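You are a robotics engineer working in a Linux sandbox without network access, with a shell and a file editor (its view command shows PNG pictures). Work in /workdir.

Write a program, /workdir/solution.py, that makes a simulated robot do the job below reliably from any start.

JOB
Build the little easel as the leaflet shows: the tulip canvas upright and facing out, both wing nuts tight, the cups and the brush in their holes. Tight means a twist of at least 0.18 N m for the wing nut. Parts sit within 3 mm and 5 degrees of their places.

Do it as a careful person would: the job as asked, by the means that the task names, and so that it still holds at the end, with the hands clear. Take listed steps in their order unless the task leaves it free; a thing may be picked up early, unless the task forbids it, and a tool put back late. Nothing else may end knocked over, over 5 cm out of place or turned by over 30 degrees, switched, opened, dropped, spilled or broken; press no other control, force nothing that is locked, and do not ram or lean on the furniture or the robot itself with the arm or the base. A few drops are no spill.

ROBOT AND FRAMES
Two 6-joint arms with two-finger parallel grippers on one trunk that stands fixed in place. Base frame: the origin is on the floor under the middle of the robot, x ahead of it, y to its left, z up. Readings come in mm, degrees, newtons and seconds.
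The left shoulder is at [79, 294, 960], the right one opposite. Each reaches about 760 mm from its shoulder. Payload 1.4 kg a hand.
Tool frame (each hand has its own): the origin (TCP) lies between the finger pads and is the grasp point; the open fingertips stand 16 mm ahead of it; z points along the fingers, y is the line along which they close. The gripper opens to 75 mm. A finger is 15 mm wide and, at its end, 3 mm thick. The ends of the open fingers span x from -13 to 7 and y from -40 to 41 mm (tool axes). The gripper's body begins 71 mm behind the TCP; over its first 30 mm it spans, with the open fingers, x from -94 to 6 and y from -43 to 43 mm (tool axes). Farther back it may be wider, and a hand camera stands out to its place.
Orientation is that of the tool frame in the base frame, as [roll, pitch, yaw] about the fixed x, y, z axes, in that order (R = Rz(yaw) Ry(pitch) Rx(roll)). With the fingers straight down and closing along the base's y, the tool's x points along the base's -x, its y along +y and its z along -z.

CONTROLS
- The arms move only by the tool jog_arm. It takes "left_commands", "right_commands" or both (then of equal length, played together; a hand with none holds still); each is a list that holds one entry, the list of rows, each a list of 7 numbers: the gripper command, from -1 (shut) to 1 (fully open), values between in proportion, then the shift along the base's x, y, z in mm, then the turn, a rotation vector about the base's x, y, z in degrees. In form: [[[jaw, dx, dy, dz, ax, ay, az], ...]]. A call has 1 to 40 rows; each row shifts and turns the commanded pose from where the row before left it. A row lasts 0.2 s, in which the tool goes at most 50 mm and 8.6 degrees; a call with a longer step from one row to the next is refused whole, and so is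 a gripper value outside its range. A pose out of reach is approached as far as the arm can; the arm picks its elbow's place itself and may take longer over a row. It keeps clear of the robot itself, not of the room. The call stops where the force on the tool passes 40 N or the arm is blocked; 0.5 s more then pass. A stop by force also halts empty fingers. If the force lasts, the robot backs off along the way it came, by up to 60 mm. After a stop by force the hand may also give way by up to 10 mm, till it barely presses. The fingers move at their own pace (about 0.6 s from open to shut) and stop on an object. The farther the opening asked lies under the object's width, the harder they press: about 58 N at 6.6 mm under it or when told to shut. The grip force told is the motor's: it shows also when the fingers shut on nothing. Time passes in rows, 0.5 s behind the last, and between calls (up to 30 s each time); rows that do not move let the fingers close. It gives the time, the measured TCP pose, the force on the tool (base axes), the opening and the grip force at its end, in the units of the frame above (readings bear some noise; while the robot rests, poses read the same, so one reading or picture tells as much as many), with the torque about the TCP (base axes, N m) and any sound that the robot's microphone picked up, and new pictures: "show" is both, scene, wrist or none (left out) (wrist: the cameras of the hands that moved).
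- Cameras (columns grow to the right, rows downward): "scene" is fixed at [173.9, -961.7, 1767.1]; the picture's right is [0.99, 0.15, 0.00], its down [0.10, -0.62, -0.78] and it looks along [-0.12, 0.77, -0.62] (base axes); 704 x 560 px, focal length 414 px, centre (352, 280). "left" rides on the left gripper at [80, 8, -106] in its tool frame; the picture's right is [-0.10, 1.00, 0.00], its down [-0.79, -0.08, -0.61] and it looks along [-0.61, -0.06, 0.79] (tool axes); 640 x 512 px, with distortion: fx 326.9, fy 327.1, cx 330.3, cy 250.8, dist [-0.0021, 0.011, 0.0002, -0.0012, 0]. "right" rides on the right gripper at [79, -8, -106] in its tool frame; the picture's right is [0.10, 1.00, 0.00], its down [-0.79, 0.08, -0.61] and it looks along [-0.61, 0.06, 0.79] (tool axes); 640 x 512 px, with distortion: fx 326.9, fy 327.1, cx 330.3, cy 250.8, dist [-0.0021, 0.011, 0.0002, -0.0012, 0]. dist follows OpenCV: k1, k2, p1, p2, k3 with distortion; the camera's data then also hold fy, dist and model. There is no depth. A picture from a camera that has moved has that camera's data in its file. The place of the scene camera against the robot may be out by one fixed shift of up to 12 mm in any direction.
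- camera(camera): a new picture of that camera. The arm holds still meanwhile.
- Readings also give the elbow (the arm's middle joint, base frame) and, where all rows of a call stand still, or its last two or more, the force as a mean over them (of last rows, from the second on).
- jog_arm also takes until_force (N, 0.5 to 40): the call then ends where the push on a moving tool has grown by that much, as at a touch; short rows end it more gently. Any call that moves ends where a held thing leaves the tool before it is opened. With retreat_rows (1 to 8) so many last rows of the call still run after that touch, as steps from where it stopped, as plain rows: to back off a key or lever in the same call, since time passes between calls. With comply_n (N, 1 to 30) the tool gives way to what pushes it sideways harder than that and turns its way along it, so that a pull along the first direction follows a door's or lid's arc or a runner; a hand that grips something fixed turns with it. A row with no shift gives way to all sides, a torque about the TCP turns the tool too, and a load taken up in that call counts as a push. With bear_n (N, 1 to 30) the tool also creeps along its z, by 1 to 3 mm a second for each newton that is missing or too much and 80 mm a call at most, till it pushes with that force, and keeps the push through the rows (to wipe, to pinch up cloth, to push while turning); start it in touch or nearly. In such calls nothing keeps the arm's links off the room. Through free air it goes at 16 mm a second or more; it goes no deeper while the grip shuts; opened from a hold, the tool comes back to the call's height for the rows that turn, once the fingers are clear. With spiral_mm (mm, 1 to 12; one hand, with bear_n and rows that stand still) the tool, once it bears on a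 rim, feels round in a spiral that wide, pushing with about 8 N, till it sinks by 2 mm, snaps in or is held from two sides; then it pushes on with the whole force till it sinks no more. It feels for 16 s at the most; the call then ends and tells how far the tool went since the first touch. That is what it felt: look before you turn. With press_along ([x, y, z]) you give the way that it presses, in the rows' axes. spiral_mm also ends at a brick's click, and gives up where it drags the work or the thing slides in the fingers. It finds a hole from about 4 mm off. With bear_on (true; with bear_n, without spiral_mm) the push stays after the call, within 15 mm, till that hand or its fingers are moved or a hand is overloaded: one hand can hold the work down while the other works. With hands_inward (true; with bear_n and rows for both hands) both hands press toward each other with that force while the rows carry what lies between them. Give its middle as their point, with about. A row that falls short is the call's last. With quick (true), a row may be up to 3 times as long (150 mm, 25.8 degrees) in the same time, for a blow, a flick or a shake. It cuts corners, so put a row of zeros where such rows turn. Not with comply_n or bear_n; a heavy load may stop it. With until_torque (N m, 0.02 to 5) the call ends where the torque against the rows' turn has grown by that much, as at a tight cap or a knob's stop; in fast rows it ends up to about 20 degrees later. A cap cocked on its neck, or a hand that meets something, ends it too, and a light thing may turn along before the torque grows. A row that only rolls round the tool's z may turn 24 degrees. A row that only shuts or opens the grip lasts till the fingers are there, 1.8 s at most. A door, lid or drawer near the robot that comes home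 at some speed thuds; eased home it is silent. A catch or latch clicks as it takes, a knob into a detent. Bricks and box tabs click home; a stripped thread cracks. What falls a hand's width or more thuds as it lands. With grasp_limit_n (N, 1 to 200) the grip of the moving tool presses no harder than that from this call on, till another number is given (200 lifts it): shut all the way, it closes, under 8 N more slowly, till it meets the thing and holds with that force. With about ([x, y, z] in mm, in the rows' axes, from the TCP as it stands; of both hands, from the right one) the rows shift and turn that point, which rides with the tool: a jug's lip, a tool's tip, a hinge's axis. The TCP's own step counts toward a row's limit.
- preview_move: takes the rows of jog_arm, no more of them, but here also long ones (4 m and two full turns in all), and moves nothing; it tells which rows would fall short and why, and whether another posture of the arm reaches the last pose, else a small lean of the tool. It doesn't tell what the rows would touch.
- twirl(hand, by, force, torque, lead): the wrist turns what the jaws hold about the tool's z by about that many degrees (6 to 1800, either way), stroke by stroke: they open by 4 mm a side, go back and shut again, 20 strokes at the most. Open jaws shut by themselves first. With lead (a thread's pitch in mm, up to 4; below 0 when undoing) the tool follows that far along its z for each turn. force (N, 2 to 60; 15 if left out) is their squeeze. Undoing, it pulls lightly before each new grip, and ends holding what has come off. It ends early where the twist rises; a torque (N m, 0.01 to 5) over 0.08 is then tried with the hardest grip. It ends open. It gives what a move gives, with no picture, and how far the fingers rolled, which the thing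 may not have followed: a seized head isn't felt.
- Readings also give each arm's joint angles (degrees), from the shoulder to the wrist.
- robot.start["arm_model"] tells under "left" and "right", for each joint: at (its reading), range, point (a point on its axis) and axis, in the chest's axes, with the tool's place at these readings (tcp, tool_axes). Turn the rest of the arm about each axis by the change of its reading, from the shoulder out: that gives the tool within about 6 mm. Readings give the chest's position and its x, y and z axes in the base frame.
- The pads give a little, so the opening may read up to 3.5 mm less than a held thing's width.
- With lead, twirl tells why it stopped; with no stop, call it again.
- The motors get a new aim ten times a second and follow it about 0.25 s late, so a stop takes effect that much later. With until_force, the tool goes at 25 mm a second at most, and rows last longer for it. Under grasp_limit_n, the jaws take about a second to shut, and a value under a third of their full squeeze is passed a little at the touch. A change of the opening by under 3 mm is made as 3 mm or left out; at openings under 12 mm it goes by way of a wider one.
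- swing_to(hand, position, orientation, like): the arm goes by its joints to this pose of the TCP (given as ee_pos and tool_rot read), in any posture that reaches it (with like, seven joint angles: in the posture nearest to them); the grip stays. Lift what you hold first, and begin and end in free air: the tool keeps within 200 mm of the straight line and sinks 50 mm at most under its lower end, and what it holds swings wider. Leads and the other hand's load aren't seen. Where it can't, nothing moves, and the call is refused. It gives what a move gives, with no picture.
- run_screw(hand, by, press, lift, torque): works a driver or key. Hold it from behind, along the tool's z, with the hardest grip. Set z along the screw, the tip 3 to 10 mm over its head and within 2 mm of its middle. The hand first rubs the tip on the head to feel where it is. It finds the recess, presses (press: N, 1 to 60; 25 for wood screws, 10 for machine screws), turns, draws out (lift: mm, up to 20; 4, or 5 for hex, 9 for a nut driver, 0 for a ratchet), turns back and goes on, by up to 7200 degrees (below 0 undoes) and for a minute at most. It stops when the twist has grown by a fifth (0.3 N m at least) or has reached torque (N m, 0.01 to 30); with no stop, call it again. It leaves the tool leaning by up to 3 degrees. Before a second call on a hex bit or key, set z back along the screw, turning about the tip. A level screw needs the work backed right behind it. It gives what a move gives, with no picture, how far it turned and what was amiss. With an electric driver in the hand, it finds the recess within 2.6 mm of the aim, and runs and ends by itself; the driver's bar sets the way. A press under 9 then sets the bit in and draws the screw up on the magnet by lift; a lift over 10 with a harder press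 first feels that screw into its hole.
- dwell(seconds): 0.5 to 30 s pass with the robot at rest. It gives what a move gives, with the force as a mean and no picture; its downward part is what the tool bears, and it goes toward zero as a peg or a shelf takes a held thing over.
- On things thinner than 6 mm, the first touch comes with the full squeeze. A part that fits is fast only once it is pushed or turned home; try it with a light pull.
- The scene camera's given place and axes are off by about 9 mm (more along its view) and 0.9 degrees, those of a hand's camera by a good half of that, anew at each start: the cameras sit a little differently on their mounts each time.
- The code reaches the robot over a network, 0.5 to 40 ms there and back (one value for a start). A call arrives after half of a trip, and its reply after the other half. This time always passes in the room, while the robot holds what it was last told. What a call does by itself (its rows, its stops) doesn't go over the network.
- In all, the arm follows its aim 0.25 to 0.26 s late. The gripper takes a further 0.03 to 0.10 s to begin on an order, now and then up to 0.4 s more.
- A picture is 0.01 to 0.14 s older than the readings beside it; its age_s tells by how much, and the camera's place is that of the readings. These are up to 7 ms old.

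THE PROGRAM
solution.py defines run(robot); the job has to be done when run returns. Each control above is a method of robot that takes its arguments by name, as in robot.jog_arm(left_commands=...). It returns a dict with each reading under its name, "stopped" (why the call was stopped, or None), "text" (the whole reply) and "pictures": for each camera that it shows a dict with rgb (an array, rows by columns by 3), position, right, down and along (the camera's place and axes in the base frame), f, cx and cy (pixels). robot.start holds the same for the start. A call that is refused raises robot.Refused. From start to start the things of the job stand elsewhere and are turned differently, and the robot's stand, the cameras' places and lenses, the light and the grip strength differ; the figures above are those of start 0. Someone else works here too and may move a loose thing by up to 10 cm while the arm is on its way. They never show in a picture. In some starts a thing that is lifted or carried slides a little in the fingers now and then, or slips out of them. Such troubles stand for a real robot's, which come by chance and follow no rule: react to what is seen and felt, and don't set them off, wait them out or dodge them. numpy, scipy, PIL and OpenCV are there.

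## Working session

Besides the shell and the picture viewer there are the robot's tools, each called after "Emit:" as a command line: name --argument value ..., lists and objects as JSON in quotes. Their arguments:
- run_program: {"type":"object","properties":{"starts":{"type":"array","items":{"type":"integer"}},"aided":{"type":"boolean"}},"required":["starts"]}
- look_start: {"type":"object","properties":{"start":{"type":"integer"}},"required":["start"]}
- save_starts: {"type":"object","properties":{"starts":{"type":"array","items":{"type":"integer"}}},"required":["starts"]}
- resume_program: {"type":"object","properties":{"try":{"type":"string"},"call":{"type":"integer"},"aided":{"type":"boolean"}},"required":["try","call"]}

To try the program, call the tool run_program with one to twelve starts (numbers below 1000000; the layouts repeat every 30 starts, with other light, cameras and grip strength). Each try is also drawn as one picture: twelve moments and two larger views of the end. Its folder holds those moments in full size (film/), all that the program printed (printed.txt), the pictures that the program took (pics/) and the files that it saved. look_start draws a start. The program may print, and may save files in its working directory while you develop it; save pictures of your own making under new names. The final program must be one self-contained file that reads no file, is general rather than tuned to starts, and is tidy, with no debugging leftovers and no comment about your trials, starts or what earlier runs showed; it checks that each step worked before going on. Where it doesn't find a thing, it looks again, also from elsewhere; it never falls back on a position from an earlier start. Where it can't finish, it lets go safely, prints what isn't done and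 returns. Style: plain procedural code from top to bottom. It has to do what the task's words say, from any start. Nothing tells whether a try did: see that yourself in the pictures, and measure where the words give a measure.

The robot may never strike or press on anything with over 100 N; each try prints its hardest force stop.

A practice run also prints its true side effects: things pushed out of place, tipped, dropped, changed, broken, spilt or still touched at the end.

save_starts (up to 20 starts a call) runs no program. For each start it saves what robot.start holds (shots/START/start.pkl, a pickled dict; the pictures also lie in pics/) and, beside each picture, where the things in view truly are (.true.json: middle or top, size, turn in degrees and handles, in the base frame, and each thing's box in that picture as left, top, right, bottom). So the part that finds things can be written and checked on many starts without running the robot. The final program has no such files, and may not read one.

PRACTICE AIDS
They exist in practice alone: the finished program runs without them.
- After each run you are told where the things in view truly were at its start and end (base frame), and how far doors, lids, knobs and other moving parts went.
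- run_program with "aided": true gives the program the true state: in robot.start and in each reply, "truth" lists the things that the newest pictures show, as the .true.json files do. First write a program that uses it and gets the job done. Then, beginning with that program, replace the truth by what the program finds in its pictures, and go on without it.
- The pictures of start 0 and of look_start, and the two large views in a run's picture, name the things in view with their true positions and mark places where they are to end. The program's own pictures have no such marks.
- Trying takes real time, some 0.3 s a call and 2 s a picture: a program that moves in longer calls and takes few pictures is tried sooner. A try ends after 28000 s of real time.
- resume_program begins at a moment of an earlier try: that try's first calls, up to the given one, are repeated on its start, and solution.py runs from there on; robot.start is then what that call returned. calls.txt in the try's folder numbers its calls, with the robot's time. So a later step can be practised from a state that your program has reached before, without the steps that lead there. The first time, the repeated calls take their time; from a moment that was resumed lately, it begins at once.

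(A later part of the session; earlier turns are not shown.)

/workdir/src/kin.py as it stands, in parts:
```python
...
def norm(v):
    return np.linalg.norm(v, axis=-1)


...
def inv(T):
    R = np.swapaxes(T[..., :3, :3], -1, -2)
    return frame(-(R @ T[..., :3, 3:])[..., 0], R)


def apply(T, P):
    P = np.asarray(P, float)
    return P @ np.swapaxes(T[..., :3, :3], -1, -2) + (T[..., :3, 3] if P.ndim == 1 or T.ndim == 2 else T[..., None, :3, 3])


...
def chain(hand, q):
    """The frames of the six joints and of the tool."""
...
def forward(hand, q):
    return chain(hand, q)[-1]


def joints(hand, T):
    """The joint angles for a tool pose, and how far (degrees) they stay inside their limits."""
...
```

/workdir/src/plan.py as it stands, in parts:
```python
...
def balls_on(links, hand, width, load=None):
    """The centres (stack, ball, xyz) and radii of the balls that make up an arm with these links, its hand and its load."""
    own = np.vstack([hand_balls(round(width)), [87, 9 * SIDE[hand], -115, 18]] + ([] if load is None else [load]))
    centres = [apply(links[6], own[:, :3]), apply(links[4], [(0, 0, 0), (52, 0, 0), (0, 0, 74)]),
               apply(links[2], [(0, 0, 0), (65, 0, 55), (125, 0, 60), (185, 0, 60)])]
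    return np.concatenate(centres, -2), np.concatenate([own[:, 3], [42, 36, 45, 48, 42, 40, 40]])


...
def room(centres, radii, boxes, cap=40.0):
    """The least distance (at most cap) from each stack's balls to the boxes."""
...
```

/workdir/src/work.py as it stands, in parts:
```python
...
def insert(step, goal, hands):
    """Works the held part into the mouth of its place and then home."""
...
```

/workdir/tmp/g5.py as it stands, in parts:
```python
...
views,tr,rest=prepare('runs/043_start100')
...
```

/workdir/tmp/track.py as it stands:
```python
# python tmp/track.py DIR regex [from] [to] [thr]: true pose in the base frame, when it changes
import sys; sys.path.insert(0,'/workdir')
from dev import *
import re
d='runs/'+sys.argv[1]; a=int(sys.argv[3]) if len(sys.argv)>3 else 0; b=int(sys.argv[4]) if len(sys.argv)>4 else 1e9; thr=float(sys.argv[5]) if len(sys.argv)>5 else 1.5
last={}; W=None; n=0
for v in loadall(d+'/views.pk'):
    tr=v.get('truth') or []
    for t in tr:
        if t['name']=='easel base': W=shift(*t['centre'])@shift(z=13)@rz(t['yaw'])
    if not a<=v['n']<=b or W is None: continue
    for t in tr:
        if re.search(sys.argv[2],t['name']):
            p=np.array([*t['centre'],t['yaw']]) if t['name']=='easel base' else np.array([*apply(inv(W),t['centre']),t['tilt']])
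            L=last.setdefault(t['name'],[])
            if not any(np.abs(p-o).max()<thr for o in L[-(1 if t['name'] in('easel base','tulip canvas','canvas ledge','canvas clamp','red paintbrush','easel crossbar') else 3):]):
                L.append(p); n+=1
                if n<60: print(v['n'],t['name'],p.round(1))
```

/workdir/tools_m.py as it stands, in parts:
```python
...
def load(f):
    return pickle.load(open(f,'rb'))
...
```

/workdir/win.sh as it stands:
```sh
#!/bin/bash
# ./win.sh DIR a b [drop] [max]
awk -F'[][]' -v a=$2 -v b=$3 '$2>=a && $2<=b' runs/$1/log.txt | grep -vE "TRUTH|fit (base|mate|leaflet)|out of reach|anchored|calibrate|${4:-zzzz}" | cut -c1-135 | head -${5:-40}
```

Emit:
run_program --starts '[155,160,167,178,161,173,158,170,179,176]' --aided true

```text
start 155: the program ran to its end; ended at 164 s after 52 calls; force stops 0; side effects: none; picture: runs/046_start155/film.png
truly, at the start (base frame, mm): easel base middle [423.0, 169.0, 753.0], turned -91.0 degrees; canvas ledge middle [390.0, -211.0, 753.0], turned 95.0 degrees; tulip canvas middle [475.0, 410.0, 790.0], turned -90.0 degrees; canvas clamp middle [384.0, 415.0, 746.0], turned -88.0 degrees; easel crossbar middle [249.0, -235.0, 746.0], turned -14.0 degrees; red paintbrush middle [465.0, -30.0, 809.0], turned -90.0 degrees; easel upright middle [294.0, 431.0, 748.0], turned 92.0 degrees; ledge peg middle [277.0, 245.0, 747.0], turned -64.0 degrees; washer middle [458.0, -87.0, 757.0], turned -87.0 degrees; dipper cup middle [201.0, 190.0, 761.0], turned -31.0 degrees; easel upright middle [177.0, 420.0, 748.0], turned 91.0 degrees; ledge peg middle [231.0, 44.0, 747.0], turned 92.0 degrees; washer middle [465.0, -130.0, 757.0], turned -90.0 degrees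; dipper cup middle [539.0, -142.0, 761.0], turned -98.0 degrees; wing nut middle [536.0, -18.0, 748.0], turned 127.0 degrees; wing nut middle [278.0, -153.0, 748.0], turned 22.0 degrees
truly, at the end (base frame, mm): easel base middle [423.0, 169.0, 753.0], turned -91.0 degrees; canvas ledge middle [390.0, -211.0, 753.0], turned 95.0 degrees; tulip canvas middle [475.0, 410.0, 790.0], turned -90.0 degrees; canvas clamp middle [384.0, 415.0, 746.0], turned -88.0 degrees; easel crossbar middle [249.0, -235.0, 746.0], turned -14.0 degrees; red paintbrush middle [465.0, -30.0, 809.0], turned -90.0 degrees; easel upright middle [294.0, 431.0, 748.0], turned 92.0 degrees; ledge peg middle [277.0, 245.0, 747.0], turned -64.0 degrees; dipper cup middle [201.0, 190.0, 761.0], turned -31.0 degrees; easel upright middle [177.0, 420.0, 748.0], turned 91.0 degrees; ledge peg middle [231.0, 44.0, 747.0], turned 92.0 degrees; washer middle [465.0, -130.0, 757.0], turned -90.0 degrees; dipper cup middle [539.0, -142.0, 761.0], turned -98.0 degrees; wing nut middle [536.0, -18.0, 748.0], turned 127.0 degrees; wing nut middle [278.0, -153.0, 748.0], turned 22.0 degrees
Stopped because the base cannot be slid to a place within reach - still to be fitted: upright, upright, peg, peg, ledge, canvas, clamp, crossbar, washer, washer, nut, nut, cup, cup, brush
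calls 52 cpu 91

start 160: the program ran to its end; ended at 2241 s after 842 calls; force stops 0; side effects: none; picture: runs/046_start160/film.png
truly, at the start (base frame, mm): easel base middle [471.0, 70.0, 753.0], turned -86.0 degrees; canvas ledge middle [441.0, -352.0, 753.0], turned 15.0 degrees; tulip canvas middle [475.0, 310.0, 790.0], turned -90.0 degrees; canvas clamp middle [380.0, 350.0, 746.0], turned 89.0 degrees; easel crossbar middle [269.0, -129.0, 746.0], turned -24.0 degrees; red paintbrush middle [465.0, -130.0, 809.0], turned -90.0 degrees; easel upright middle [305.0, 338.0, 748.0], turned 90.0 degrees; ledge peg middle [339.0, 66.0, 747.0], turned -1.0 degrees; washer middle [474.0, -187.0, 757.0], turned -87.0 degrees; dipper cup middle [322.0, -221.0, 761.0], turned -3.0 degrees; easel upright middle [230.0, 369.0, 748.0], turned 85.0 degrees; ledge peg middle [272.0, 63.0, 747.0], turned 132.0 degrees; washer middle [465.0, -230.0, 757.0], turned -90.0 degrees; dipper cup middle [537.0, -236.0, 761.0], turned 31.0 degrees; wing nut middle [170.0, 121.0, 748.0], turned -42.0 degrees; wing nut middle [194.0, 53.0, 748.0], turned -7.0 degrees
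truly, at the end (base frame, mm): easel base middle [392.0, 100.0, 753.0], turned -99.0 degrees; canvas ledge middle [417.0, 96.0, 807.0], turned -99.0 degrees; tulip canvas middle [406.0, 77.0, 853.0], turned -99.0 degrees; canvas clamp middle [412.0, 96.0, 904.0], turned -99.0 degrees; easel crossbar middle [427.0, 95.0, 932.0], turned 82.0 degrees; red paintbrush middle [465.0, -130.0, 809.0], turned -90.0 degrees; easel upright middle [418.0, 40.0, 848.0], turned 81.0 degrees; ledge peg middle [426.0, 150.0, 788.0], turned -101.0 degrees; dipper cup middle [322.0, -221.0, 761.0], turned -3.0 degrees; easel upright middle [435.0, 148.0, 849.0], turned 79.0 degrees; ledge peg middle [409.0, 42.0, 788.0], turned -99.0 degrees; dipper cup middle [537.0, -236.0, 761.0], turned 31.0 degrees; wing nut middle [197.0, 98.0, 747.0], turned 57.0 degrees
Stopped because the nut 2 is out of reach - still to be fitted: nut, cup, cup, brush
calls 842 cpu 1611

start 167: the program ran to its end; ended at 2692 s after 1259 calls; force stops 0; side effects: none; picture: runs/046_start167/film.png
truly, at the start (base frame, mm): easel base middle [368.0, -155.0, 753.0], turned -90.0 degrees; canvas ledge middle [397.0, -537.0, 753.0], turned 83.0 degrees; tulip canvas middle [475.0, 60.0, 790.0], turned -90.0 degrees; canvas clamp middle [379.0, 80.0, 746.0], turned -90.0 degrees; easel crossbar middle [291.0, -459.0, 746.0], turned 78.0 degrees; red paintbrush middle [465.0, -380.0, 809.0], turned -90.0 degrees; easel upright middle [300.0, 97.0, 748.0], turned 86.0 degrees; ledge peg middle [557.0, 107.0, 747.0], turned 165.0 degrees; washer middle [465.0, -435.0, 757.0], turned -90.0 degrees; dipper cup middle [323.0, -337.0, 761.0], turned -106.0 degrees; easel upright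 middle [186.0, 52.0, 748.0], turned 92.0 degrees; ledge peg middle [240.0, -267.0, 747.0], turned 65.0 degrees; washer middle [465.0, -480.0, 757.0], turned -90.0 degrees; dipper cup middle [205.0, -138.0, 761.0], turned 172.0 degrees; wing nut middle [487.0, -124.0, 748.0], turned -170.0 degrees; leaflet middle [709.0, -286.0, 873.0], turned -91.0 degrees
truly, at the end (base frame, mm): easel base middle [400.0, -101.0, 753.0], turned -70.0 degrees; canvas ledge middle [423.0, -93.0, 808.0], turned -70.0 degrees; tulip canvas middle [415.0, -96.0, 853.0], turned -71.0 degrees; canvas clamp middle [419.0, -95.0, 904.0], turned -70.0 degrees; easel crossbar middle [433.0, -90.0, 932.0], turned 111.0 degrees; red paintbrush middle [390.0, -214.0, 811.0], turned -53.0 degrees; easel upright middle [451.0, -141.0, 848.0], turned 107.0 degrees; dipper cup middle [368.0, -160.0, 767.0], turned -10.0 degrees; ledge peg middle [442.0, -144.0, 788.0], turned -72.0 degrees; dipper cup middle [338.0, -76.0, 767.0], turned -135.0 degrees
The easel is built.
calls 1259 cpu 571

start 178: the program ran to its end; ended at 2114 s after 975 calls; force stops 0; side effects: none; picture: runs/046_start178/film.png
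truly, at the start (base frame, mm): easel base middle [408.0, 125.0, 753.0], turned -92.0 degrees; canvas ledge middle [374.0, -158.0, 753.0], turned -90.0 degrees; tulip canvas middle [475.0, 360.0, 790.0], turned -90.0 degrees; canvas clamp middle [383.0, 451.0, 746.0], turned -93.0 degrees; easel crossbar middle [223.0, -58.0, 746.0], turned -81.0 degrees; red paintbrush middle [465.0, -80.0, 809.0], turned -90.0 degrees; easel upright middle [300.0, 385.0, 748.0], turned 86.0 degrees; ledge peg middle [219.0, 211.0, 747.0], turned -126.0 degrees; washer middle [465.0, -135.0, 757.0], turned -90.0 degrees; dipper cup middle [304.0, -215.0, 761.0], turned -165.0 degrees; easel upright middle [187.0, 381.0, 748.0], turned 89.0 degrees; ledge peg middle [191.0, 57.0, 747.0], turned 6.0 degrees; washer middle [465.0, -180.0, 757.0], turned -90.0 degrees; dipper cup middle [214.0, -180.0, 761.0], turned -79.0 degrees; wing nut middle [532.0, 199.0, 748.0], turned -43.0 degrees; wing nut middle [284.0, 166.0, 748.0], turned -64.0 degrees
truly, at the end (base frame, mm): easel base middle [383.0, 114.0, 753.0], turned -91.0 degrees; canvas ledge middle [408.0, 114.0, 807.0], turned -91.0 degrees; tulip canvas middle [399.0, 114.0, 853.0], turned -91.0 degrees; canvas clamp middle [403.0, 114.0, 904.0], turned -91.0 degrees; easel crossbar middle [418.0, 114.0, 932.0], turned 90.0 degrees; red paintbrush middle [467.0, -84.0, 809.0], turned -90.0 degrees; easel upright middle [418.0, 59.0, 848.0], turned 87.0 degrees; dipper cup middle [333.0, 160.0, 767.0], turned -32.0 degrees; easel upright middle [419.0, 169.0, 848.0], turned 88.0 degrees; washer middle [418.0, 59.0, 939.0], turned 5.0 degrees; dipper cup middle [333.0, 69.0, 767.0], turned 54.0 degrees
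Stopped because the brush is out of reach - still to be fitted: brush
calls 975 cpu 277

start 161: the program ran to its end; ended at 2196 s after 1085 calls; force stops 0; side effects: none; picture: runs/046_start161/film.png
truly, at the start (base frame, mm): easel base middle [390.0, 70.0, 753.0], turned -90.0 degrees; canvas ledge middle [377.0, -185.0, 753.0], turned -94.0 degrees; tulip canvas middle [475.0, 310.0, 790.0], turned -90.0 degrees; canvas clamp middle [386.0, 338.0, 746.0], turned -97.0 degrees; easel crossbar middle [529.0, 9.0, 746.0], turned -112.0 degrees; red paintbrush middle [465.0, -130.0, 809.0], turned -90.0 degrees; easel upright middle [294.0, 318.0, 748.0], turned 88.0 degrees; ledge peg middle [203.0, 190.0, 747.0], turned 90.0 degrees; washer middle [454.0, -183.0, 757.0], turned -93.0 degrees; dipper cup middle [272.0, -202.0, 761.0], turned 39.0 degrees; easel upright middle [200.0, 340.0, 748.0], turned 96.0 degrees; ledge peg middle [236.0, -38.0, 747.0], turned 107.0 degrees; washer middle [465.0, -230.0, 757.0], turned -90.0 degrees; dipper cup middle [205.0, -281.0, 761.0], turned -68.0 degrees; wing nut middle [273.0, 43.0, 748.0], turned -148.0 degrees; wing nut middle [538.0, 120.0, 748.0], turned 76.0 degrees
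truly, at the end (base frame, mm): easel base middle [383.0, 74.0, 753.0], turned -91.0 degrees; canvas ledge middle [407.0, 74.0, 807.0], turned -91.0 degrees; tulip canvas middle [399.0, 73.0, 853.0], turned -91.0 degrees; canvas clamp middle [403.0, 74.0, 904.0], turned -91.0 degrees; easel crossbar middle [418.0, 74.0, 932.0], turned -90.0 degrees; red paintbrush middle [334.0, -28.0, 811.0], turned -14.0 degrees; easel upright middle [417.0, 19.0, 849.0], turned 87.0 degrees; ledge peg middle [408.0, 19.0, 788.0], turned -92.0 degrees; dipper cup middle [333.0, 121.0, 767.0], turned -7.0 degrees; easel upright middle [418.0, 129.0, 848.0], turned 88.0 degrees; ledge peg middle [409.0, 129.0, 788.0], turned -93.0 degrees; washer middle [418.0, 129.0, 939.0], turned -45.0 degrees; dipper cup middle [333.0, 31.0, 767.0], turned 66.0 degrees; wing nut middle [418.0, 129.0, 948.0], turned 157.0 degrees
The easel is built.
calls 1085 cpu 195

start 173: the program ran to its end; ended at 1888 s after 948 calls; force stops 0; side effects: none; picture: runs/046_start173/film.png
truly, at the start (base frame, mm): easel base middle [390.0, 20.0, 753.0], turned -90.0 degrees; canvas ledge middle [403.0, -341.0, 753.0], turned 91.0 degrees; tulip canvas middle [475.0, 260.0, 790.0], turned -90.0 degrees; canvas clamp middle [387.0, 348.0, 746.0], turned -85.0 degrees; easel crossbar middle [265.0, -240.0, 746.0], turned -97.0 degrees; red paintbrush middle [465.0, -180.0, 809.0], turned -90.0 degrees; easel upright middle [299.0, 295.0, 748.0], turned 89.0 degrees; ledge peg middle [402.0, 195.0, 747.0], turned -142.0 degrees; washer middle [457.0, -236.0, 757.0], turned -92.0 degrees; dipper cup middle [520.0, -79.0, 761.0], turned 22.0 degrees; easel upright middle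 [229.0, 330.0, 748.0], turned 91.0 degrees; ledge peg middle [222.0, 162.0, 747.0], turned -65.0 degrees; washer middle [465.0, -280.0, 757.0], turned -90.0 degrees; dipper cup middle [274.0, -393.0, 761.0], turned 113.0 degrees; wing nut middle [239.0, -18.0, 748.0], turned 86.0 degrees; wing nut middle [280.0, 19.0, 748.0], turned -83.0 degrees
truly, at the end (base frame, mm): easel base middle [382.0, 8.0, 753.0], turned -89.0 degrees; canvas ledge middle [406.0, 9.0, 807.0], turned -89.0 degrees; tulip canvas middle [398.0, 7.0, 853.0], turned -89.0 degrees; canvas clamp middle [402.0, 9.0, 904.0], turned -89.0 degrees; easel crossbar middle [417.0, 8.0, 932.0], turned -88.0 degrees; red paintbrush middle [336.0, -96.0, 811.0], turned -107.0 degrees; easel upright middle [418.0, -46.0, 849.0], turned 89.0 degrees; ledge peg middle [407.0, 64.0, 788.0], turned -91.0 degrees; washer middle [418.0, -47.0, 939.0], turned -158.0 degrees; dipper cup middle [334.0, -37.0, 767.0], turned -37.0 degrees; easel upright middle [416.0, 63.0, 848.0], turned 90.0 degrees; ledge peg middle [409.0, -46.0, 788.0], turned -90.0 degrees; dipper cup middle [332.0, 53.0, 767.0], turned -111.0 degrees; wing nut middle [416.0, 63.0, 948.0], turned 111.0 degrees; wing nut middle [418.0, -46.0, 948.0], turned -172.0 degrees
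The easel is built.
calls 948 cpu 155

start 158: the program ran to its end; ended at 2322 s after 1151 calls; force stops 0; side effects: none; picture: runs/046_start158/film.png
truly, at the start (base frame, mm): easel base middle [519.0, -6.0, 753.0], turned 11.0 degrees; canvas ledge middle [440.0, -260.0, 753.0], turned -17.0 degrees; tulip canvas middle [575.0, 260.0, 790.0], turned -90.0 degrees; canvas clamp middle [497.0, 245.0, 746.0], turned -84.0 degrees; easel crossbar middle [708.0, -353.0, 746.0], turned 79.0 degrees; red paintbrush middle [565.0, -180.0, 809.0], turned -90.0 degrees; easel upright middle [415.0, 229.0, 748.0], turned 86.0 degrees; ledge peg middle [343.0, -25.0, 747.0], turned 84.0 degrees; washer middle [565.0, -235.0, 757.0], turned -90.0 degrees; dipper cup middle [309.0, -113.0, 761.0], turned 134.0 degrees; easel upright middle [307.0, 161.0, 748.0], turned 72.0 degrees; ledge peg middle [300.0, -222.0, 747.0], turned -98.0 degrees; washer middle [565.0, -280.0, 757.0], turned -90.0 degrees; dipper cup middle [454.0, -420.0, 761.0], turned -73.0 degrees; wing nut middle [364.0, -142.0, 748.0], turned 9.0 degrees; wing nut middle [422.0, -141.0, 748.0], turned -122.0 degrees
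truly, at the end (base frame, mm): easel base middle [420.0, -76.0, 753.0], turned -101.0 degrees; canvas ledge middle [444.0, -80.0, 807.0], turned -101.0 degrees; tulip canvas middle [436.0, -81.0, 853.0], turned -101.0 degrees; canvas clamp middle [440.0, -79.0, 904.0], turned -101.0 degrees; easel crossbar middle [455.0, -82.0, 932.0], turned 80.0 degrees; red paintbrush middle [354.0, -167.0, 811.0], turned -56.0 degrees; easel upright middle [465.0, -28.0, 848.0], turned 78.0 degrees; ledge peg middle [456.0, -26.0, 788.0], turned -103.0 degrees; washer middle [445.0, -136.0, 939.0], turned -32.0 degrees; dipper cup middle [380.0, -21.0, 767.0], turned 142.0 degrees; easel upright middle [444.0, -136.0, 849.0], turned 77.0 degrees; ledge peg middle [435.0, -134.0, 788.0], turned -104.0 degrees; dipper cup middle [362.0, -111.0, 767.0], turned -142.0 degrees; wing nut middle [444.0, -136.0, 948.0], turned -14.0 degrees
The easel is built.
calls 1151 cpu 205

start 170: the program ran to its end; ended at 2192 s after 1083 calls; force stops 0; side effects: none; picture: runs/046_start170/film.png
truly, at the start (base frame, mm): easel base middle [514.0, -88.0, 753.0], turned -94.0 degrees; canvas ledge middle [675.0, -395.0, 753.0], turned 77.0 degrees; tulip canvas middle [575.0, 160.0, 790.0], turned -90.0 degrees; canvas clamp middle [496.0, 145.0, 746.0], turned -83.0 degrees; easel crossbar middle [402.0, -301.0, 746.0], turned -55.0 degrees; red paintbrush middle [565.0, -280.0, 809.0], turned -90.0 degrees; easel upright middle [408.0, 234.0, 748.0], turned 95.0 degrees; washer middle [560.0, -333.0, 757.0], turned -90.0 degrees; dipper cup middle [318.0, -119.0, 761.0], turned 117.0 degrees; easel upright middle [311.0, 216.0, 748.0], turned 98.0 degrees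; ledge peg middle [382.0, -132.0, 747.0], turned -52.0 degrees; washer middle [565.0, -380.0, 757.0], turned -90.0 degrees; dipper cup middle [506.0, -478.0, 761.0], turned 34.0 degrees; wing nut middle [640.0, -92.0, 748.0], turned -83.0 degrees; wing nut middle [413.0, -450.0, 748.0], turned -165.0 degrees
truly, at the end (base frame, mm): easel base middle [416.0, -79.0, 753.0], turned -90.0 degrees; canvas ledge middle [440.0, -79.0, 807.0], turned -90.0 degrees; tulip canvas middle [432.0, -82.0, 853.0], turned -90.0 degrees; canvas clamp middle [436.0, -79.0, 904.0], turned -90.0 degrees; easel crossbar middle [451.0, -78.0, 932.0], turned 90.0 degrees; red paintbrush middle [368.0, -181.0, 811.0], turned -43.0 degrees; easel upright middle [451.0, -134.0, 848.0], turned 88.0 degrees; ledge peg middle [441.0, -134.0, 788.0], turned -91.0 degrees; dipper cup middle [367.0, -34.0, 767.0], turned -153.0 degrees; easel upright middle [451.0, -24.0, 848.0], turned 89.0 degrees; ledge peg middle [441.0, -24.0, 788.0], turned -91.0 degrees; washer middle [451.0, -24.0, 939.0], turned 0.0 degrees; dipper cup middle [366.0, -124.0, 767.0], turned 78.0 degrees; wing nut middle [451.0, -134.0, 948.0], turned 156.0 degrees; wing nut middle [451.0, -24.0, 948.0], turned 170.0 degrees
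The easel is built.
calls 1083 cpu 214

start 179: the program ran to its end; ended at 2120 s after 1069 calls; force stops 0; side effects: none; picture: runs/046_start179/film.png
truly, at the start (base frame, mm): easel base middle [490.0, 120.0, 753.0], turned -90.0 degrees; canvas ledge middle [499.0, -288.0, 753.0], turned 160.0 degrees; tulip canvas middle [575.0, 360.0, 790.0], turned -90.0 degrees; canvas clamp middle [714.0, 356.0, 746.0], turned 94.0 degrees; easel crossbar middle [426.0, -103.0, 746.0], turned -156.0 degrees; red paintbrush middle [565.0, -80.0, 809.0], turned -90.0 degrees; easel upright middle [433.0, 435.0, 748.0], turned 93.0 degrees; ledge peg middle [496.0, 367.0, 747.0], turned 12.0 degrees; washer middle [565.0, -135.0, 757.0], turned -90.0 degrees; dipper cup middle [298.0, -182.0, 761.0], turned 155.0 degrees; easel upright middle [307.0, 338.0, 748.0], turned 88.0 degrees; ledge peg middle [300.0, -2.0, 747.0], turned -9.0 degrees; washer middle [565.0, -180.0, 757.0], turned -90.0 degrees; dipper cup middle [637.0, 49.0, 761.0], turned -82.0 degrees; wing nut middle [369.0, 152.0, 748.0], turned -19.0 degrees
truly, at the end (base frame, mm): easel base middle [405.0, 63.0, 753.0], turned -78.0 degrees; canvas ledge middle [429.0, 67.0, 807.0], turned -78.0 degrees; tulip canvas middle [421.0, 66.0, 853.0], turned -78.0 degrees; canvas clamp middle [425.0, 67.0, 904.0], turned -78.0 degrees; easel crossbar middle [440.0, 69.0, 932.0], turned -77.0 degrees; red paintbrush middle [380.0, -48.0, 811.0], turned -61.0 degrees; washer middle [452.0, 16.0, 939.0], turned 2.0 degrees; dipper cup middle [348.0, 96.0, 767.0], turned 96.0 degrees; easel upright middle [451.0, 16.0, 848.0], turned 99.0 degrees; ledge peg middle [442.0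, 14.0, 788.0], turned -80.0 degrees; dipper cup middle [366.0, 9.0, 767.0], turned -11.0 degrees; wing nut middle [451.0, 16.0, 948.0], turned 9.0 degrees
The easel is built.
calls 1069 cpu 179

start 176: the program ran to its end; ended at 2142 s after 1082 calls; force stops 0; side effects: none; picture: runs/046_start176/film.png
truly, at the start (base frame, mm): easel base middle [551.0, -193.0, 753.0], turned -7.0 degrees; canvas ledge middle [511.0, -548.0, 753.0], turned 158.0 degrees; tulip canvas middle [625.0, 110.0, 790.0], turned -90.0 degrees; canvas clamp middle [556.0, 104.0, 746.0], turned -93.0 degrees; easel crossbar middle [475.0, -347.0, 746.0], turned -13.0 degrees; red paintbrush middle [615.0, -330.0, 809.0], turned -90.0 degrees; easel upright middle [467.0, 137.0, 748.0], turned 81.0 degrees; ledge peg middle [407.0, -42.0, 747.0], turned 33.0 degrees; washer middle [615.0, -385.0, 757.0], turned -90.0 degrees; dipper cup middle [323.0, -128.0, 761.0], turned -16.0 degrees; easel upright middle [351.0, 165.0, 748.0], turned 101.0 degrees; ledge peg middle [353.0, -204.0, 747.0], turned 57.0 degrees; washer middle [615.0, -430.0, 757.0], turned -90.0 degrees; dipper cup middle [334.0, -478.0, 761.0], turned 153.0 degrees; wing nut middle [479.0, -66.0, 748.0], turned -157.0 degrees; wing nut middle [570.0, -417.0, 748.0], turned 107.0 degrees
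truly, at the end (base frame, mm): easel base middle [401.0, -115.0, 753.0], turned -99.0 degrees; canvas ledge middle [425.0, -119.0, 807.0], turned -99.0 degrees; tulip canvas middle [416.0, -119.0, 853.0], turned -99.0 degrees; canvas clamp middle [421.0, -118.0, 904.0], turned -100.0 degrees; easel crossbar middle [436.0, -120.0, 932.0], turned 81.0 degrees; red paintbrush middle [336.0, -208.0, 811.0], turned -9.0 degrees; easel upright middle [426.0, -175.0, 849.0], turned 79.0 degrees; ledge peg middle [435.0, -65.0, 788.0], turned -100.0 degrees; dipper cup middle [360.0, -63.0, 767.0], turned 50.0 degrees; easel upright middle [444.0, -67.0, 848.0], turned 80.0 degrees; ledge peg middle [417.0, -173.0, 788.0], turned -103.0 degrees; dipper cup middle [343.0, -152.0, 767.0], turned 85.0 degrees
The easel is built.
calls 1082 cpu 164
```

```bash
cd /workdir; cat > tmp/fin.py <<'E'
# final true offsets in the base frame, from the last truth seen of each kind:  python tmp/fin.py 046
import sys,glob,pickle,numpy as np
GOAL={'easel upright':[(55,35,848),(-55,35,848)],'ledge peg':[(55,26,788),(-55,26,788)],'canvas ledge':[(0,24.7,807.5)],'tulip canvas':[(0,16,853)],'canvas clamp':[(0,20.4,904)],'easel crossbar':[(0,35,932)],
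'washer':[(55,35,939),(-55,35,939)],'wing nut':[(55,35,948),(-55,35,948)],'dipper cup':[(45,-50,767),(-45,-50,767)],'red paintbrush':[(103,-48,811)]}
for d in sorted(glob.glob('runs/%s_start*'%sys.argv[1])):
    last={}
    with open(d+'/views.pk','rb') as f:
        while f.peek(1):
            v=pickle.load(f); tr=v['truth'] or []; b=[t for t in tr if t['name']=='easel base']
            if not b: continue
            a=np.radians(b[0]['yaw']); R=np.array([[np.cos(a),np.sin(a),0],[-np.sin(a),np.cos(a),0],[0,0,1]])
            for t in tr:
                for k,g in enumerate(GOAL.get(t['name'],[])):
                    off=R@(np.array(t['centre'])-[*b[0]['centre'][:2],0])-g
                    if np.linalg.norm(off)<30: last[t['name'].split()[-1][:5]+str(k)]=(off,(t['yaw']-b[0]['yaw']+180)%360-180,t['tilt'])
    print(d[5:],len(last),' '.join('%s%s y%.0f t%.0f'%(n,o.round(1),y,t) for n,(o,y,t) in last.items() if np.linalg.norm(o)>1.9 or t>3 or n=='canva0' and abs(y)>4))
E
python tmp/fin.py 046; for d in runs/046_start*; do echo "== $d"; grep TROUBLE $d/log.txt | cut -c1-90 | sed 's/TROUBLE //' | uniq -f1 -c | tr -s ' ' | tr '\n' ';'; echo; done
```

```text
046_start155 0 
046_start158 15 canva0[1.9 0.7 0. ] y0 t1
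046_start160 11 canva0[20.5  1.4  0. ] y0 t0
046_start161 15 
046_start167 15 
046_start170 15 canva0[3. 0. 0.] y0 t1
046_start173 15 
046_start176 15 paint0[-1.  -1.7  0. ] y90 t0
046_start178 14 
046_start179 15 
== runs/046_start155
 10 [46] the base cannot be slid to a place within reach ;
== runs/046_start158
 1 [141] the base slipped out of the fingers ; 1 [372] the ledge is not where it was ; 1 [1076] the cup 2 has slid in the fingers ;
== runs/046_start160
 1 [123] the upright 2 is not where it was ; 1 [319] the ledge slipped out of the fingers ; 1 [561] the nut 1 is not where it was ; 1 [754] the left arm was stopped on its way ; 1 [755] the nut 2 is out of reach ; 2 [769] the left arm was stopped on its way ; 1 [806] the right arm was stopped on its way ; 1 [823] the left arm was stopped on its way ; 4 [837] the nut 2 is out of reach ;
== runs/046_start161

== runs/046_start167
 1 [230] the left arm was stopped on its way ; 1 [532] the canvas is not where it was ; 1 [901] the right hand was held up ;
== runs/046_start170
 1 [100] the base is not where it was ;
== runs/046_start173
 1 [431] the washer 1 is not where it was ; 1 [662] the nut 1 is not where it was ;
== runs/046_start176
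 1 [413] the clamp slipped out of the fingers ;
== runs/046_start178
 1 [230] the left arm was stopped on its way ; 2 [254] the ledge slipped out of the fingers ; 1 [969] the brush is not where it was ; 9 [973] the brush is out of reach ;
== runs/046_start179
```

```bash
cd /workdir && for s in 160 170 158; do echo == $s; grep -n "FIT canvas\|FIT clamp" runs/046_start$s/log.txt | cut -c1-60; awk '/FIT canvas/{p=1} /FIT clamp/{p=0} p' runs/046_start$s/log.txt | grep "aside\|TRUTH\|placed\|entered\|watch\|fit canvas\|slid\|line_up" | cut -c1-150 | tail -22; done; python tmp/track.py 046_start160 tulip 300 842 0.7 | tail -12
```

```text
== 160
1508:[390] === FIT canvas left 1.7
1565:[428] === FIT clamp left 1.57
[393]   fit canvas n 67 sup 0.98 [ 1.2   0.63 -0.25  0.02  0.01  0.16]
[401] watch 25 [0.59 0.76] [307.02 -52.31 913.33]
[403]   fit canvas n 150 sup 0.85 [-2.53  0.7   1.3  -0.05  0.16 -0.18]
[403] line_up [-0.6   0.    0.31  0.1   0.48 -0.09  0.05 -0.07  0.76 -0.01 -0.27  0.01] [0.6  0.31 0.37 0.26 0.25 0.19]
[406]   fit canvas n 157 sup 0.93 [-2.65  1.14  1.2  -0.24  0.43 -0.35]
[406] line_up [-0.51  0.25  0.67  0.05  0.31 -0.03 -0.14 -0.01  0.82  0.02 -0.15 -0.06] [0.57 0.26 0.33 0.27 0.25 0.21]
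[409] entered? 0 -7.35
[414]   fit canvas n 117 sup 0.81 [-6.62  2.07  1.27 -0.33  0.83 -1.1 ]
[414] line_up [-1.62  2.32  1.27  0.52  0.48  0.79 -0.63 -0.13  0.93 -0.05 -0.07 -0.16] [0.62 0.37 0.59 0.3  0.28 0.28]
[414] aside -1.07 1.78
[418]   fit canvas n 121 sup 0.82 [-3.16  1.43  1.43 -0.34  1.07 -0.38]
[418] line_up [-1.49  0.55  0.83  0.06  0.69 -0.08  0.1  -0.12  0.62 -0.06 -0.16 -0.05] [0.62 0.36 0.58 0.3  0.27 0.26]
[418] aside 1.47 1.25
[423]   fit canvas n 119 sup 0.83 [-4.24  1.42  1.52 -0.37  1.3  -0.82]
[423] line_up [-0.67  0.71  0.95  0.21  0.8   0.2  -0.2  -0.12  0.68 -0.05 -0.07 -0.09] [0.63 0.4  0.58 0.3  0.28 0.3 ]
[423] aside 0.65 1.61
[428]   fit placed canvas n 144 sup 0.8 [-0.27  0.23  0.32 -0.07 -0.34 -0.31]
[428] placed canvas right 0.73 144 0.8 [-0.27  0.23  0.32] 0.43
[428]   TRUTH tulip canvas [ 0. 15. 87.] yaw 0.0 tilt 1 [808.0, 898.0]
== 170
1367:[439] === FIT canvas left 2.92
1410:[473] === FIT clamp left 3.12
[442]   fit canvas n 108 sup 0.84 [ 3.16 -1.43 -1.26 -0.06  0.1   0.43]
[454] watch 25 [0.44 0.71] [ 308.73 -186.83  907.6 ]
[456]   fit canvas n 116 sup 0.87 [ 0.58  1.13 -0.9  -0.06 -0.57  0.21]
[456] line_up [ 1.5  -0.06 -0.65 -0.06 -0.1   0.41 -0.25 -0.12  0.88 -0.29  0.41 -0.22] [0.54 0.35 0.36 0.31 0.27 0.23]
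[460]   fit canvas n 152 sup 0.76 [-0.2   1.52 -0.13 -0.21  0.75 -0.22]
[460] line_up [ 1.59 -1.83  1.41 -0.16  0.47 -0.02  1.29 -0.14 -0.34 -0.14 -0.01 -0.02] [0.53 0.33 0.32 0.36 0.28 0.23]
[463] entered? 0 -8.88
[468]   fit canvas n 119 sup 0.78 [ 1.13  0.3  -1.03 -0.17  0.36 -0.31]
[468] line_up [ 2.17  0.37  0.16 -0.04  0.2   0.08 -0.62 -0.21  0.61 -0.35  0.71 -0.26] [0.5  0.27 0.53 0.3  0.28 0.23]
[468] aside -0.02 0.76
[473]   fit placed canvas n 135 sup 0.73 [ 1.45  1.12 -0.34 -0.07  0.16 -0.58]
[473] placed canvas right 0.73 135 0.73 [ 1.45  1.12 -0.34] 1.86
[473]   TRUTH tulip canvas [ 2. 16. 87.] yaw 0.0 tilt 1 [808.0, 898.0]
== 158
1350:[452] === FIT canvas right 2.58
1389:[485] === FIT clamp left 4.44
[455]   fit canvas n 123 sup 0.74 [ 1.2   2.17  1.58  0.64 -0.03  0.19]
[466] watch 25 [0.52 0.69] [326.98  42.98 905.54]
[468]   fit canvas n 131 sup 0.65 [ 0.74  0.34  2.73 -0.52 -0.64 -1.3 ]
[468] line_up [ 1.27  0.33  1.55 -0.03 -0.88 -0.16 -0.9  -0.08  0.71  0.05  0.47 -0.41] [0.52 0.35 0.35 0.31 0.27 0.23]
[472]   fit canvas n 145 sup 0.84 [ 1.28 -0.92  2.18 -0.37 -0.58  0.55]
[472] line_up [ 1.75 -0.09  1.05  0.15 -0.51  0.39  0.25 -0.1   0.43  0.05  0.   -0.08] [0.46 0.29 0.32 0.31 0.26 0.22]
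[476] entered? 0 -7.16
[480]   fit canvas n 118 sup 0.78 [ 3.    1.17  2.34 -0.42 -0.1   0.05]
[480] line_up [ 3.    0.99  1.95  0.39 -0.26  0.34 -0.16 -0.19  0.89 -0.04  0.34 -0.11] [0.47 0.34 0.53 0.33 0.26 0.24]
[480] aside 0.49 1.73
[485]   fit placed canvas n 121 sup 0.75 [-1.82  0.55  0.55 -1.14  0.75 -2.48]
[485] placed canvas left 0.71 121 0.75 [-1.82  0.55  0.55] 1.8
[485]   TRUTH tulip canvas [ 0.87 16.47 88.  ] yaw 0.0 tilt 1 [808.0, 899.0]
607 tulip canvas [ 0. 15. 87.  1.]
635 tulip canvas [-1. 15. 87.  1.]
660 tulip canvas [ 0. 15. 87.  1.]
723 tulip canvas [ 0. 14. 87.  1.]
733 tulip canvas [-1. 15. 87.  1.]
766 tulip canvas [40.5 15.4 87.   1. ]
784 tulip canvas [40.9 14.6 87.   1. ]
791 tulip canvas [39.8 15.5 87.   2. ]
802 tulip canvas [39.8 15.5 87.   1. ]
809 tulip canvas [19.7 10.8 88.   8. ]
818 tulip canvas [20.  15.9 87.   1. ]
835 tulip canvas [20.5 17.4 87.   0. ]
```

```bash
cd /workdir && python tmp/track.py 046_start170 tulip 450 1083 0.5 | cut -c1-60 | tr '\n' ';' | sed 's/tulip canvas//g'; echo; python tmp/track.py 046_start158 tulip 460 1151 0.7 | tr '\n' ';' | sed 's/tulip canvas//g'; echo; for s in 161 167 173 176 178 179; do awk '/FIT canvas/{p=1} /FIT clamp/{p=0} p' runs/046_start$s/log.txt | grep "aside\|TRUTH\|\] placed" | cut -c1-90 | tr '\n' ';'; echo; done
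```

```text
455  [  4.  -3. 127.   1.];459  [  6.  18. 108.   1.];460  [  6.  18. 107.   1.];467  [ 0. 16. 87.  1.];473  [ 2. 16. 87.  1.];500  [ 1. 16. 87.  1.];513  [ 3. 15. 87.  1.];565  [ 2. 15. 87.  1.];609  [ 3. 15. 87.  1.];614  [ 2. 15. 87.  1.];620  [ 3. 15. 87.  1.];681  [ 2. 15. 87.  1.];711  [ 3. 15. 87.  1.];716  [ 2. 15. 87.  1.];771  [ 2. 15. 87.  2.];776  [ 2. 15. 87.  1.];803  [ 2. 16. 87.  0.];825  [ 2. 16. 87.  1.];879  [ 3. 16. 87.  1.];884  [ 2. 16. 87.  1.];889  [ 3. 16. 87.  1.];900  [ 3. 15. 87.  1.];905  [ 2. 16. 87.  1.];915  [ 3. 16. 87.  1.];920  [ 3. 15. 87.  1.];966  [ 3. 16. 87.  1.];
467  [  2.1  -5.7 128.    1. ];471  [  2.   15.7 106.    0. ];479  [ 0.9 16.5 88.   0. ];485  [ 0.9 16.5 88.   1. ];517  [ 1.1 15.5 87.   1. ];558  [ 2.  15.7 87.   1. ];593  [ 1.1 15.5 87.   1. ];599  [ 2.  15.7 87.   1. ];624  [ 1.1 15.5 87.   1. ];630  [ 2.  15.7 87.   1. ];652  [ 1.1 15.5 87.   1. ];812  [ 0.9 16.5 87.   1. ];834  [ 0.9 16.5 87.   0. ];856  [ 1.1 15.5 87.   1. ];861  [ 0.9 16.5 87.   1. ];885  [ 2.  15.7 87.   1. ];949  [ 1.9 16.7 87.   1. ];954  [ 2.  15.7 87.   1. ];1008  [ 1.9 16.7 87.   1. ];
[438] aside -2.02 1.53;[442] aside 2.57 1.86;[447] aside 0.07 2.94;[452] placed canvas right 0.71 148 0.91 [0.35 0.55 1.44] 1.53;[452]   TRUTH tulip canvas [ 0.74 15.02 87.  ] yaw 0.0 tilt 1 [808.0, 898.0];
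[572] aside -0.61 0.82;[577] placed canvas left 0.68 101 0.93 [ 0.22 -0.02  0.53] 0.57;[577]   TRUTH tulip canvas [-1.79 15.55 88.  ] yaw -1.0 tilt 0 [809.0, 899.0];
[316] aside -3.43 1.62;[320] aside 1.3 2.44;[325] aside 2.18 1.02;[330] aside 0.91 1.85;[335] placed canvas right 0.67 134 0.83 [-0.02 -0.16  0.53] 0.47;[335]   TRUTH tulip canvas [ 0.28 16.   87.  ] yaw 1.0 tilt 1 [808.0, 898.0];
[396] aside 0.8 2.56;[401] placed canvas left 0.61 146 0.73 [ 0.66 -0.41  0.07] 0.78;[401]   TRUTH tulip canvas [ 1.45 16.43 87.  ] yaw 0.0 tilt 0 [808.0, 899.0];
[373] aside 1.75 1.74;[378] aside -1.73 2.49;[383] aside -0.48 2.43;[388] placed canvas right 0.67 98 0.8 [-0.79  0.56  1.07] 1.44;[388]   TRUTH tulip canvas [-1.28 15.98 87.  ] yaw 0.0 tilt 1 [808.0, 898.0];
[385] aside -0.91 2.38;[390] placed canvas right 0.7 126 0.89 [-0.11  0.08  0.9 ] 0.89;[390]   TRUTH tulip canvas [-0.59 16.48 88.  ] yaw 0.0 tilt 0 [808.0, 899.0];
```

```bash
cd /workdir && ./win.sh 046_start160 735 842 "fit|settle|locate" 60 | cut -c1-230
```

```text
[738] tighten 3.0 29.0 0.2 0.13
[739] tighten 6.0 29.0 0.21 0.15
[740] tighten 9.0 29.0 0.19 0.18
[741] tighten 12.0 29.0 0.28 0.2
[742] tighten 15.0 29.0 0.29 0.23
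[743] tighten 18.0 29.0 0.33 0.25
[744] tighten 21.0 29.0 0.33 0.27
[745] tighten 24.0 29.0 0.35 0.28
[746] tighten 27.0 29.0 0.33 0.33
[751] screwed 2185.94
[751] === MOVE nut 2 left 28.67 0.0 [ 11.69 -40.34   0.  ]
[753] stopped off [23.27 -9.45 50.85 -1.31 -3.64 -0.23]
[754] TROUBLE the left arm was stopped on its way 
[755] === MOVE nut 2 left inf 0.0 None
[756] === MOVE nut 2 left 29.26 0.0 [ 11.69 -40.34   0.  ]
[761] pushed along [ 11.69 -40.34   0.  ] [ -0.55 -30.81   7.22   1.94   3.14   0.47]
[766] === MOVE nut 2 left 28.54 0.0 [  9.8  -21.91   0.  ]
[768] stopped off [ 33.51 -39.77  45.58   2.   -25.84 -50.77]
[769] TROUBLE the left arm was stopped on its way 
[770] === MOVE nut 2 left 27.2 0.0 [  9.8  -21.91   0.  ]
[778] !! left stopped in row 6 (left hand): the arm was blocked (forearm on something outside); the commanded pose is now the measured 
[779] pushed along [  9.8  -21.91   0.  ] [-1.39 -8.37 10.91  1.25  2.95  0.38]
[784] === MOVE nut 2 left 20.13 0.0 [ 11.88 -20.85   0.  ]
[786] stopped off [ 42.25 -65.75  51.83  48.11  -6.19  15.47]
[787] TROUBLE the left arm was stopped on its way 
[788] === MOVE nut 2 left 19.65 0.0 [ 11.88 -20.85   0.  ]
[795] pushed along [ 11.88 -20.85   0.  ] [ 10.41 -18.93   1.8    0.48   0.41   0.18]
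[798] !! left stopped in row 3 (left hand): the arm was blocked (forearm on something outside); the commanded pose is now the measured 
[799] stopped off [ -63.56   19.92 -117.35  -57.6   -45.12 -112.64]
[802] === MOVE nut 2 right 9.67 0.0 [20.28 36.78  0.  ]
[805] stopped off [ 29.6  -11.01  44.67  -1.35  -2.09  -4.69]
[806] TROUBLE the right arm was stopped on its way 
[807] === MOVE nut 2 right 9.16 0.0 [20.28 36.78  0.  ]
[813] pushed along [20.28 36.78  0.  ] [21.3  36.7   0.96  0.4   0.01  0.09]
[818] === MOVE nut 2 left 8.18 0.0 [ 19.5  -13.99   0.  ]
[822] stopped off [25.91 14.68  8.77  4.3  -1.56  6.4 ]
[823] TROUBLE the left arm was stopped on its way 
[824] === MOVE nut 2 left 8.09 0.0 [ 19.5  -13.99   0.  ]
[831] pushed along [ 19.5  -13.99   0.  ] [ 13.16 -11.72   2.22   0.67   1.47   0.1 ]
[837] === MOVE nut 2 left inf 0.0 None
[838] === MOVE nut 2 left inf 0.0 None
[839] === MOVE nut 2 left inf 0.0 None
[840] === MOVE nut 2 left inf 0.0 None
[842] END 11 2240.9 1610.98
```

```bash
cd /workdir && export OMP_NUM_THREADS=1; cat > tmp/t160.py <<'E'
import sys; sys.path.insert(0,'/workdir')
import pickle,numpy as np,solution as s
d=sys.argv[1]; ns=list(map(int,sys.argv[2].split(',')))
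with open(d+'/calls.pk','rb') as f:
    while f.peek(1):
        c=pickle.load(f)
        if c['n'] in ns:
            h=c['hand']; r=c['now']; q=s.joints(h,c['aims'][-1])[0]
            print(c['n'],h,'rows',c['rows'],'from',c['aims'][0][:3,3].round(),'to',c['aims'][-1][:3,3].round(),c['aims'][-1][:3,2].round(2),'q',q.round(),'\n   at',r[h+'_ee_pos'],r[h+'_joint angles'],'F',r[h+'_force'],'elbow',r[h+'_elbow'],'\n   ',[l[:300] for l in r['text'].split('\n') if not any(l.startswith(k) for k in ('left_','right_','chest','time','truth'))])
E
python tmp/t160.py runs/046_start160 752,753,767,768,778,785,786,798,804,805,821,822
```

```text
752 left rows 40 from [394. 141. 972.] to [174. 150. 774.] [-0.65 -0.58 -0.5 ] q [ 21.  40. 128.  51.  40. -80.] 
   at [195.4, 141.2, 820.5] [20.8, 30.8, 0.0, 124.2, 60.3, 39.7, -79.7] F [-0.6, -0.4, 0.0] elbow [205.0, 245.0, 1187.0] 
    ["left hand out of reach, approached as far as the arm can: row 34 (row 34: the arm would meet the robot's body; short by 8.0 mm and 0.0 degrees)", "left joints allow a turn about the tool's z of: [30.0, -200.0]"]
767 left rows 40 from [205.  39. 884.] to [179. 125. 775.] [-0.72 -0.33 -0.61] q [ 34.  40. 119.  55.  48. -76.] 
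   at [201.4, 88.8, 815.2] [50.8, 33.3, 0.0, 107.0, 67.0, 67.3, -86.1] F [0.0, -0.4, -0.3] elbow [164.1, 171.9, 1181.0] 
    ["left hand out of reach, approached as far as the arm can: row 20 (row 20: the arm would meet the robot's body; short by 3.0 mm and 1.0 degrees)", "left joints allow a turn about the tool's z of: [30.0, -210.0]"]
778 left rows 6 from [159. 115. 743.] to [168.  92. 741.] [-0.65 -0.63 -0.43] q [ 30.  49. 124.  36.  30. -60.] 
   at [156.5, 109.8, 759.7] [27.9, 46.9, 0.0, 126.0, 42.4, 30.7, -61.8] F [1.1, 1.1, 0.7] elbow [248.0, 200.1, 1140.0] 
    ["left joints allow a turn about the tool's z of: [40.0, -20.0]", 'the left forearm leant on something, up to 19 N', 'stops so far: 1', 'stopped in row 6 (left hand): the arm was blocked (forearm on something outside); the commanded pose is now the measured one']
785 left rows 40 from [221.  44. 842.] to [171. 136. 774.] [-0.65 -0.54 -0.53] q [ 24.  42. 125.  48.  41. -53.] 
   at [209.6, 69.7, 819.1] [40.8, 30.7, 0.0, 112.2, 48.4, 62.7, 0.3] F [-7.9, -8.0, 8.9] elbow [177.0, 199.2, 1186.9] 
    ["left hand out of reach, approached as far as the arm can: row 20 (row 20: the arm would meet the robot's body; short by 3.0 mm and 2.0 degrees)", "left joints allow a turn about the tool's z of: [120.0, -120.0]", 'the left forearm leant on something, up to 21 N', 'stops so far: 1']
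798 left rows 40 from [177. 107. 776.] to [174. 165. 956.] [-0.39 -0.35 -0.85] q [ 20.  -2. 122.  76.  62.  16.] 
   at [179.9, 105.9, 773.1] [29.8, 43.3, 0.0, 119.8, 52.3, 36.3, -75.0] F [-0.7, 0.1, 0.5] elbow [234.0, 200.0, 1151.9] 
    ["left joints allow a turn about the tool's z of: [40.0, -120.0]", 'stops so far: 2', 'stopped in row 3 (left hand): the arm was blocked (forearm on something outside); the commanded pose is now the measured one']
804 right rows 40 from [ 247. -482. 1001.] to [173.  46. 798.] [-0.59  0.66 -0.46] q [ 49.  39. 117.  10.  28. -10.] 
   at [202.8, 34.6, 818.8] [44.5, 34.6, 0.0, 117.1, 14.6, 30.9, -9.9] F [1.1, -0.3, -0.3] elbow [180.8, -180.9, 1177.1] 
    ["right hand out of reach, approached as far as the arm can: row 35 (row 35: the arm would meet the robot's body; short by 8.0 mm and 1.0 degrees)", "right joints allow a turn about the tool's z of: [130.0, -110.0]", 'stops so far: 2']
821 left rows 39 from [ 247.  488. 1001.] to [180. 149. 774.] [-0.6  -0.52 -0.6 ] q [ 24.  32. 132.  45.  44. -82.] 
   at [206.7, 163.7, 782.9] [18.7, 29.4, 0.0, 130.4, 46.5, 47.0, -77.8] F [0.6, 0.7, 0.9] elbow [202.0, 252.1, 1190.1] 
    ["left hand out of reach, approached as far as the arm can: row 32 (row 32: the arm would meet the robot's body; short by 4.0 mm and 1.0 degrees)", "left joints allow a turn about the tool's z of: [30.0, -200.0]", 'stops so far: 2']
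```

```bash
cd /workdir && export OMP_NUM_THREADS=1; cat > tmp/t161.py <<'E'
import sys; sys.path.insert(0,'/workdir')
import pickle,glob,numpy as np,solution as s
from scipy.spatial.transform import Rotation
P=[(np.eye(4),np.array([-150,-436,795.]),np.array([163,436,860.]))]
def near(h,q,w):
    c,r=s.balls_on(s.chain(h,q[None]),h,w); d=s.room(c[0][:,None],np.zeros(1),P,200)-r; i=d.argmin()
    T=s.forward(h,q); return '%.1f ball%d %s r%.0f world%s'%(d[i],i-len(r),s.apply(s.inv(T),c[0][i]).round(),r[i],c[0][i].round())
for d in sorted(glob.glob('runs/04[56]_start*')):
  with open(d+'/calls.pk','rb') as f:
    while f.peek(1):
        c=pickle.load(f)
        if "robot's body" in c['now']['text']:
            h=c['hand']; r=c['now']; q=s.joints(h,c['aims'][-1])[0]; qa=np.delete(r[h+'_joint angles'],2)
            print(d[5:],c['n'],h,'w%.0f'%r[h+'_opening'],'| at:',near(h,qa,r[h+'_opening']),'| aim:',near(h,q,r[h+'_opening'])[:22],r['text'].split('short by')[1][:8])
E
python tmp/t161.py
```

```text
045_start145 341 left w13 | at: 6.0 ball-8 [  87.    9. -115.] r18 world[187. -74. 810.] | aim: -9.0 ball-8 [  87.      4.0 mm 
045_start145 344 left w13 | at: 5.0 ball-8 [  87.    9. -115.] r18 world[187. -76. 808.] | aim: -6.0 ball-8 [  87.      3.0 mm 
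045_start145 356 right w74 | at: -4.0 ball-8 [  87.   -9. -115.] r18 world[177. -11. 861.] | aim: -4.0 ball-8 [  87.   -  4.0 mm 
045_start145 366 right w74 | at: -3.0 ball-8 [  87.   -9. -115.] r18 world[179. -10. 860.] | aim: -5.0 ball-8 [  87.   -  8.0 mm 
046_start160 752 left w0 | at: 19.5 ball-70 [ 4. -2. 14.] r2 world[184. 136. 812.] | aim: 15.0 ball-44 [ -0.  -6  8.0 mm 
046_start160 767 left w0 | at: 20.0 ball-42 [-41.  -9. -35.] r9 world[193.  60. 860.] | aim: 15.2 ball-62 [-17.  -3  3.0 mm 
046_start160 785 left w0 | at: 34.5 ball-70 [ 4. -1. 14.] r2 world[200.  68. 808.] | aim: 13.0 ball-44 [ -0.  -6  3.0 mm 
046_start160 804 right w0 | at: 26.5 ball-69 [ 4.  2. 14.] r2 world[192.  42. 811.] | aim: 0.0 ball-63 [4. 2. 8.]  8.0 mm 
046_start160 821 left w0 | at: 38.0 ball-64 [ 4. -2.  8.] r2 world[200. 163. 777.] | aim: 16.2 ball-62 [-17.  -3  4.0 mm 
046_start167 228 left w0 | at: 34.5 ball-70 [ 4. -1. 15.] r2 world[198. -50. 785.] | aim: 14.2 ball-58 [ 3. -3.   12.0 mm
046_start167 899 right w29 | at: -1.0 ball-8 [  87.   -9. -115.] r18 world[ 180. -216.  817.] | aim: -6.0 ball-8 [  87.   -  6.0 mm Traceback (most recent call last):
  File "/workdir/tmp/t161.py", line 14, in <module>
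    print(d[5:],c['n'],h,'w%.0f'%r[h+'_opening'],'| at:',near(h,qa,r[h+'_opening']),'| aim:',near(h,q,r[h+'_opening'])[:22],r['text'].split('short by')[1][:8])
                                                                                                                            ~~~~~~~~~~~~~~~~~~~~~~~~~~~^^^
IndexError: list index out of range
```

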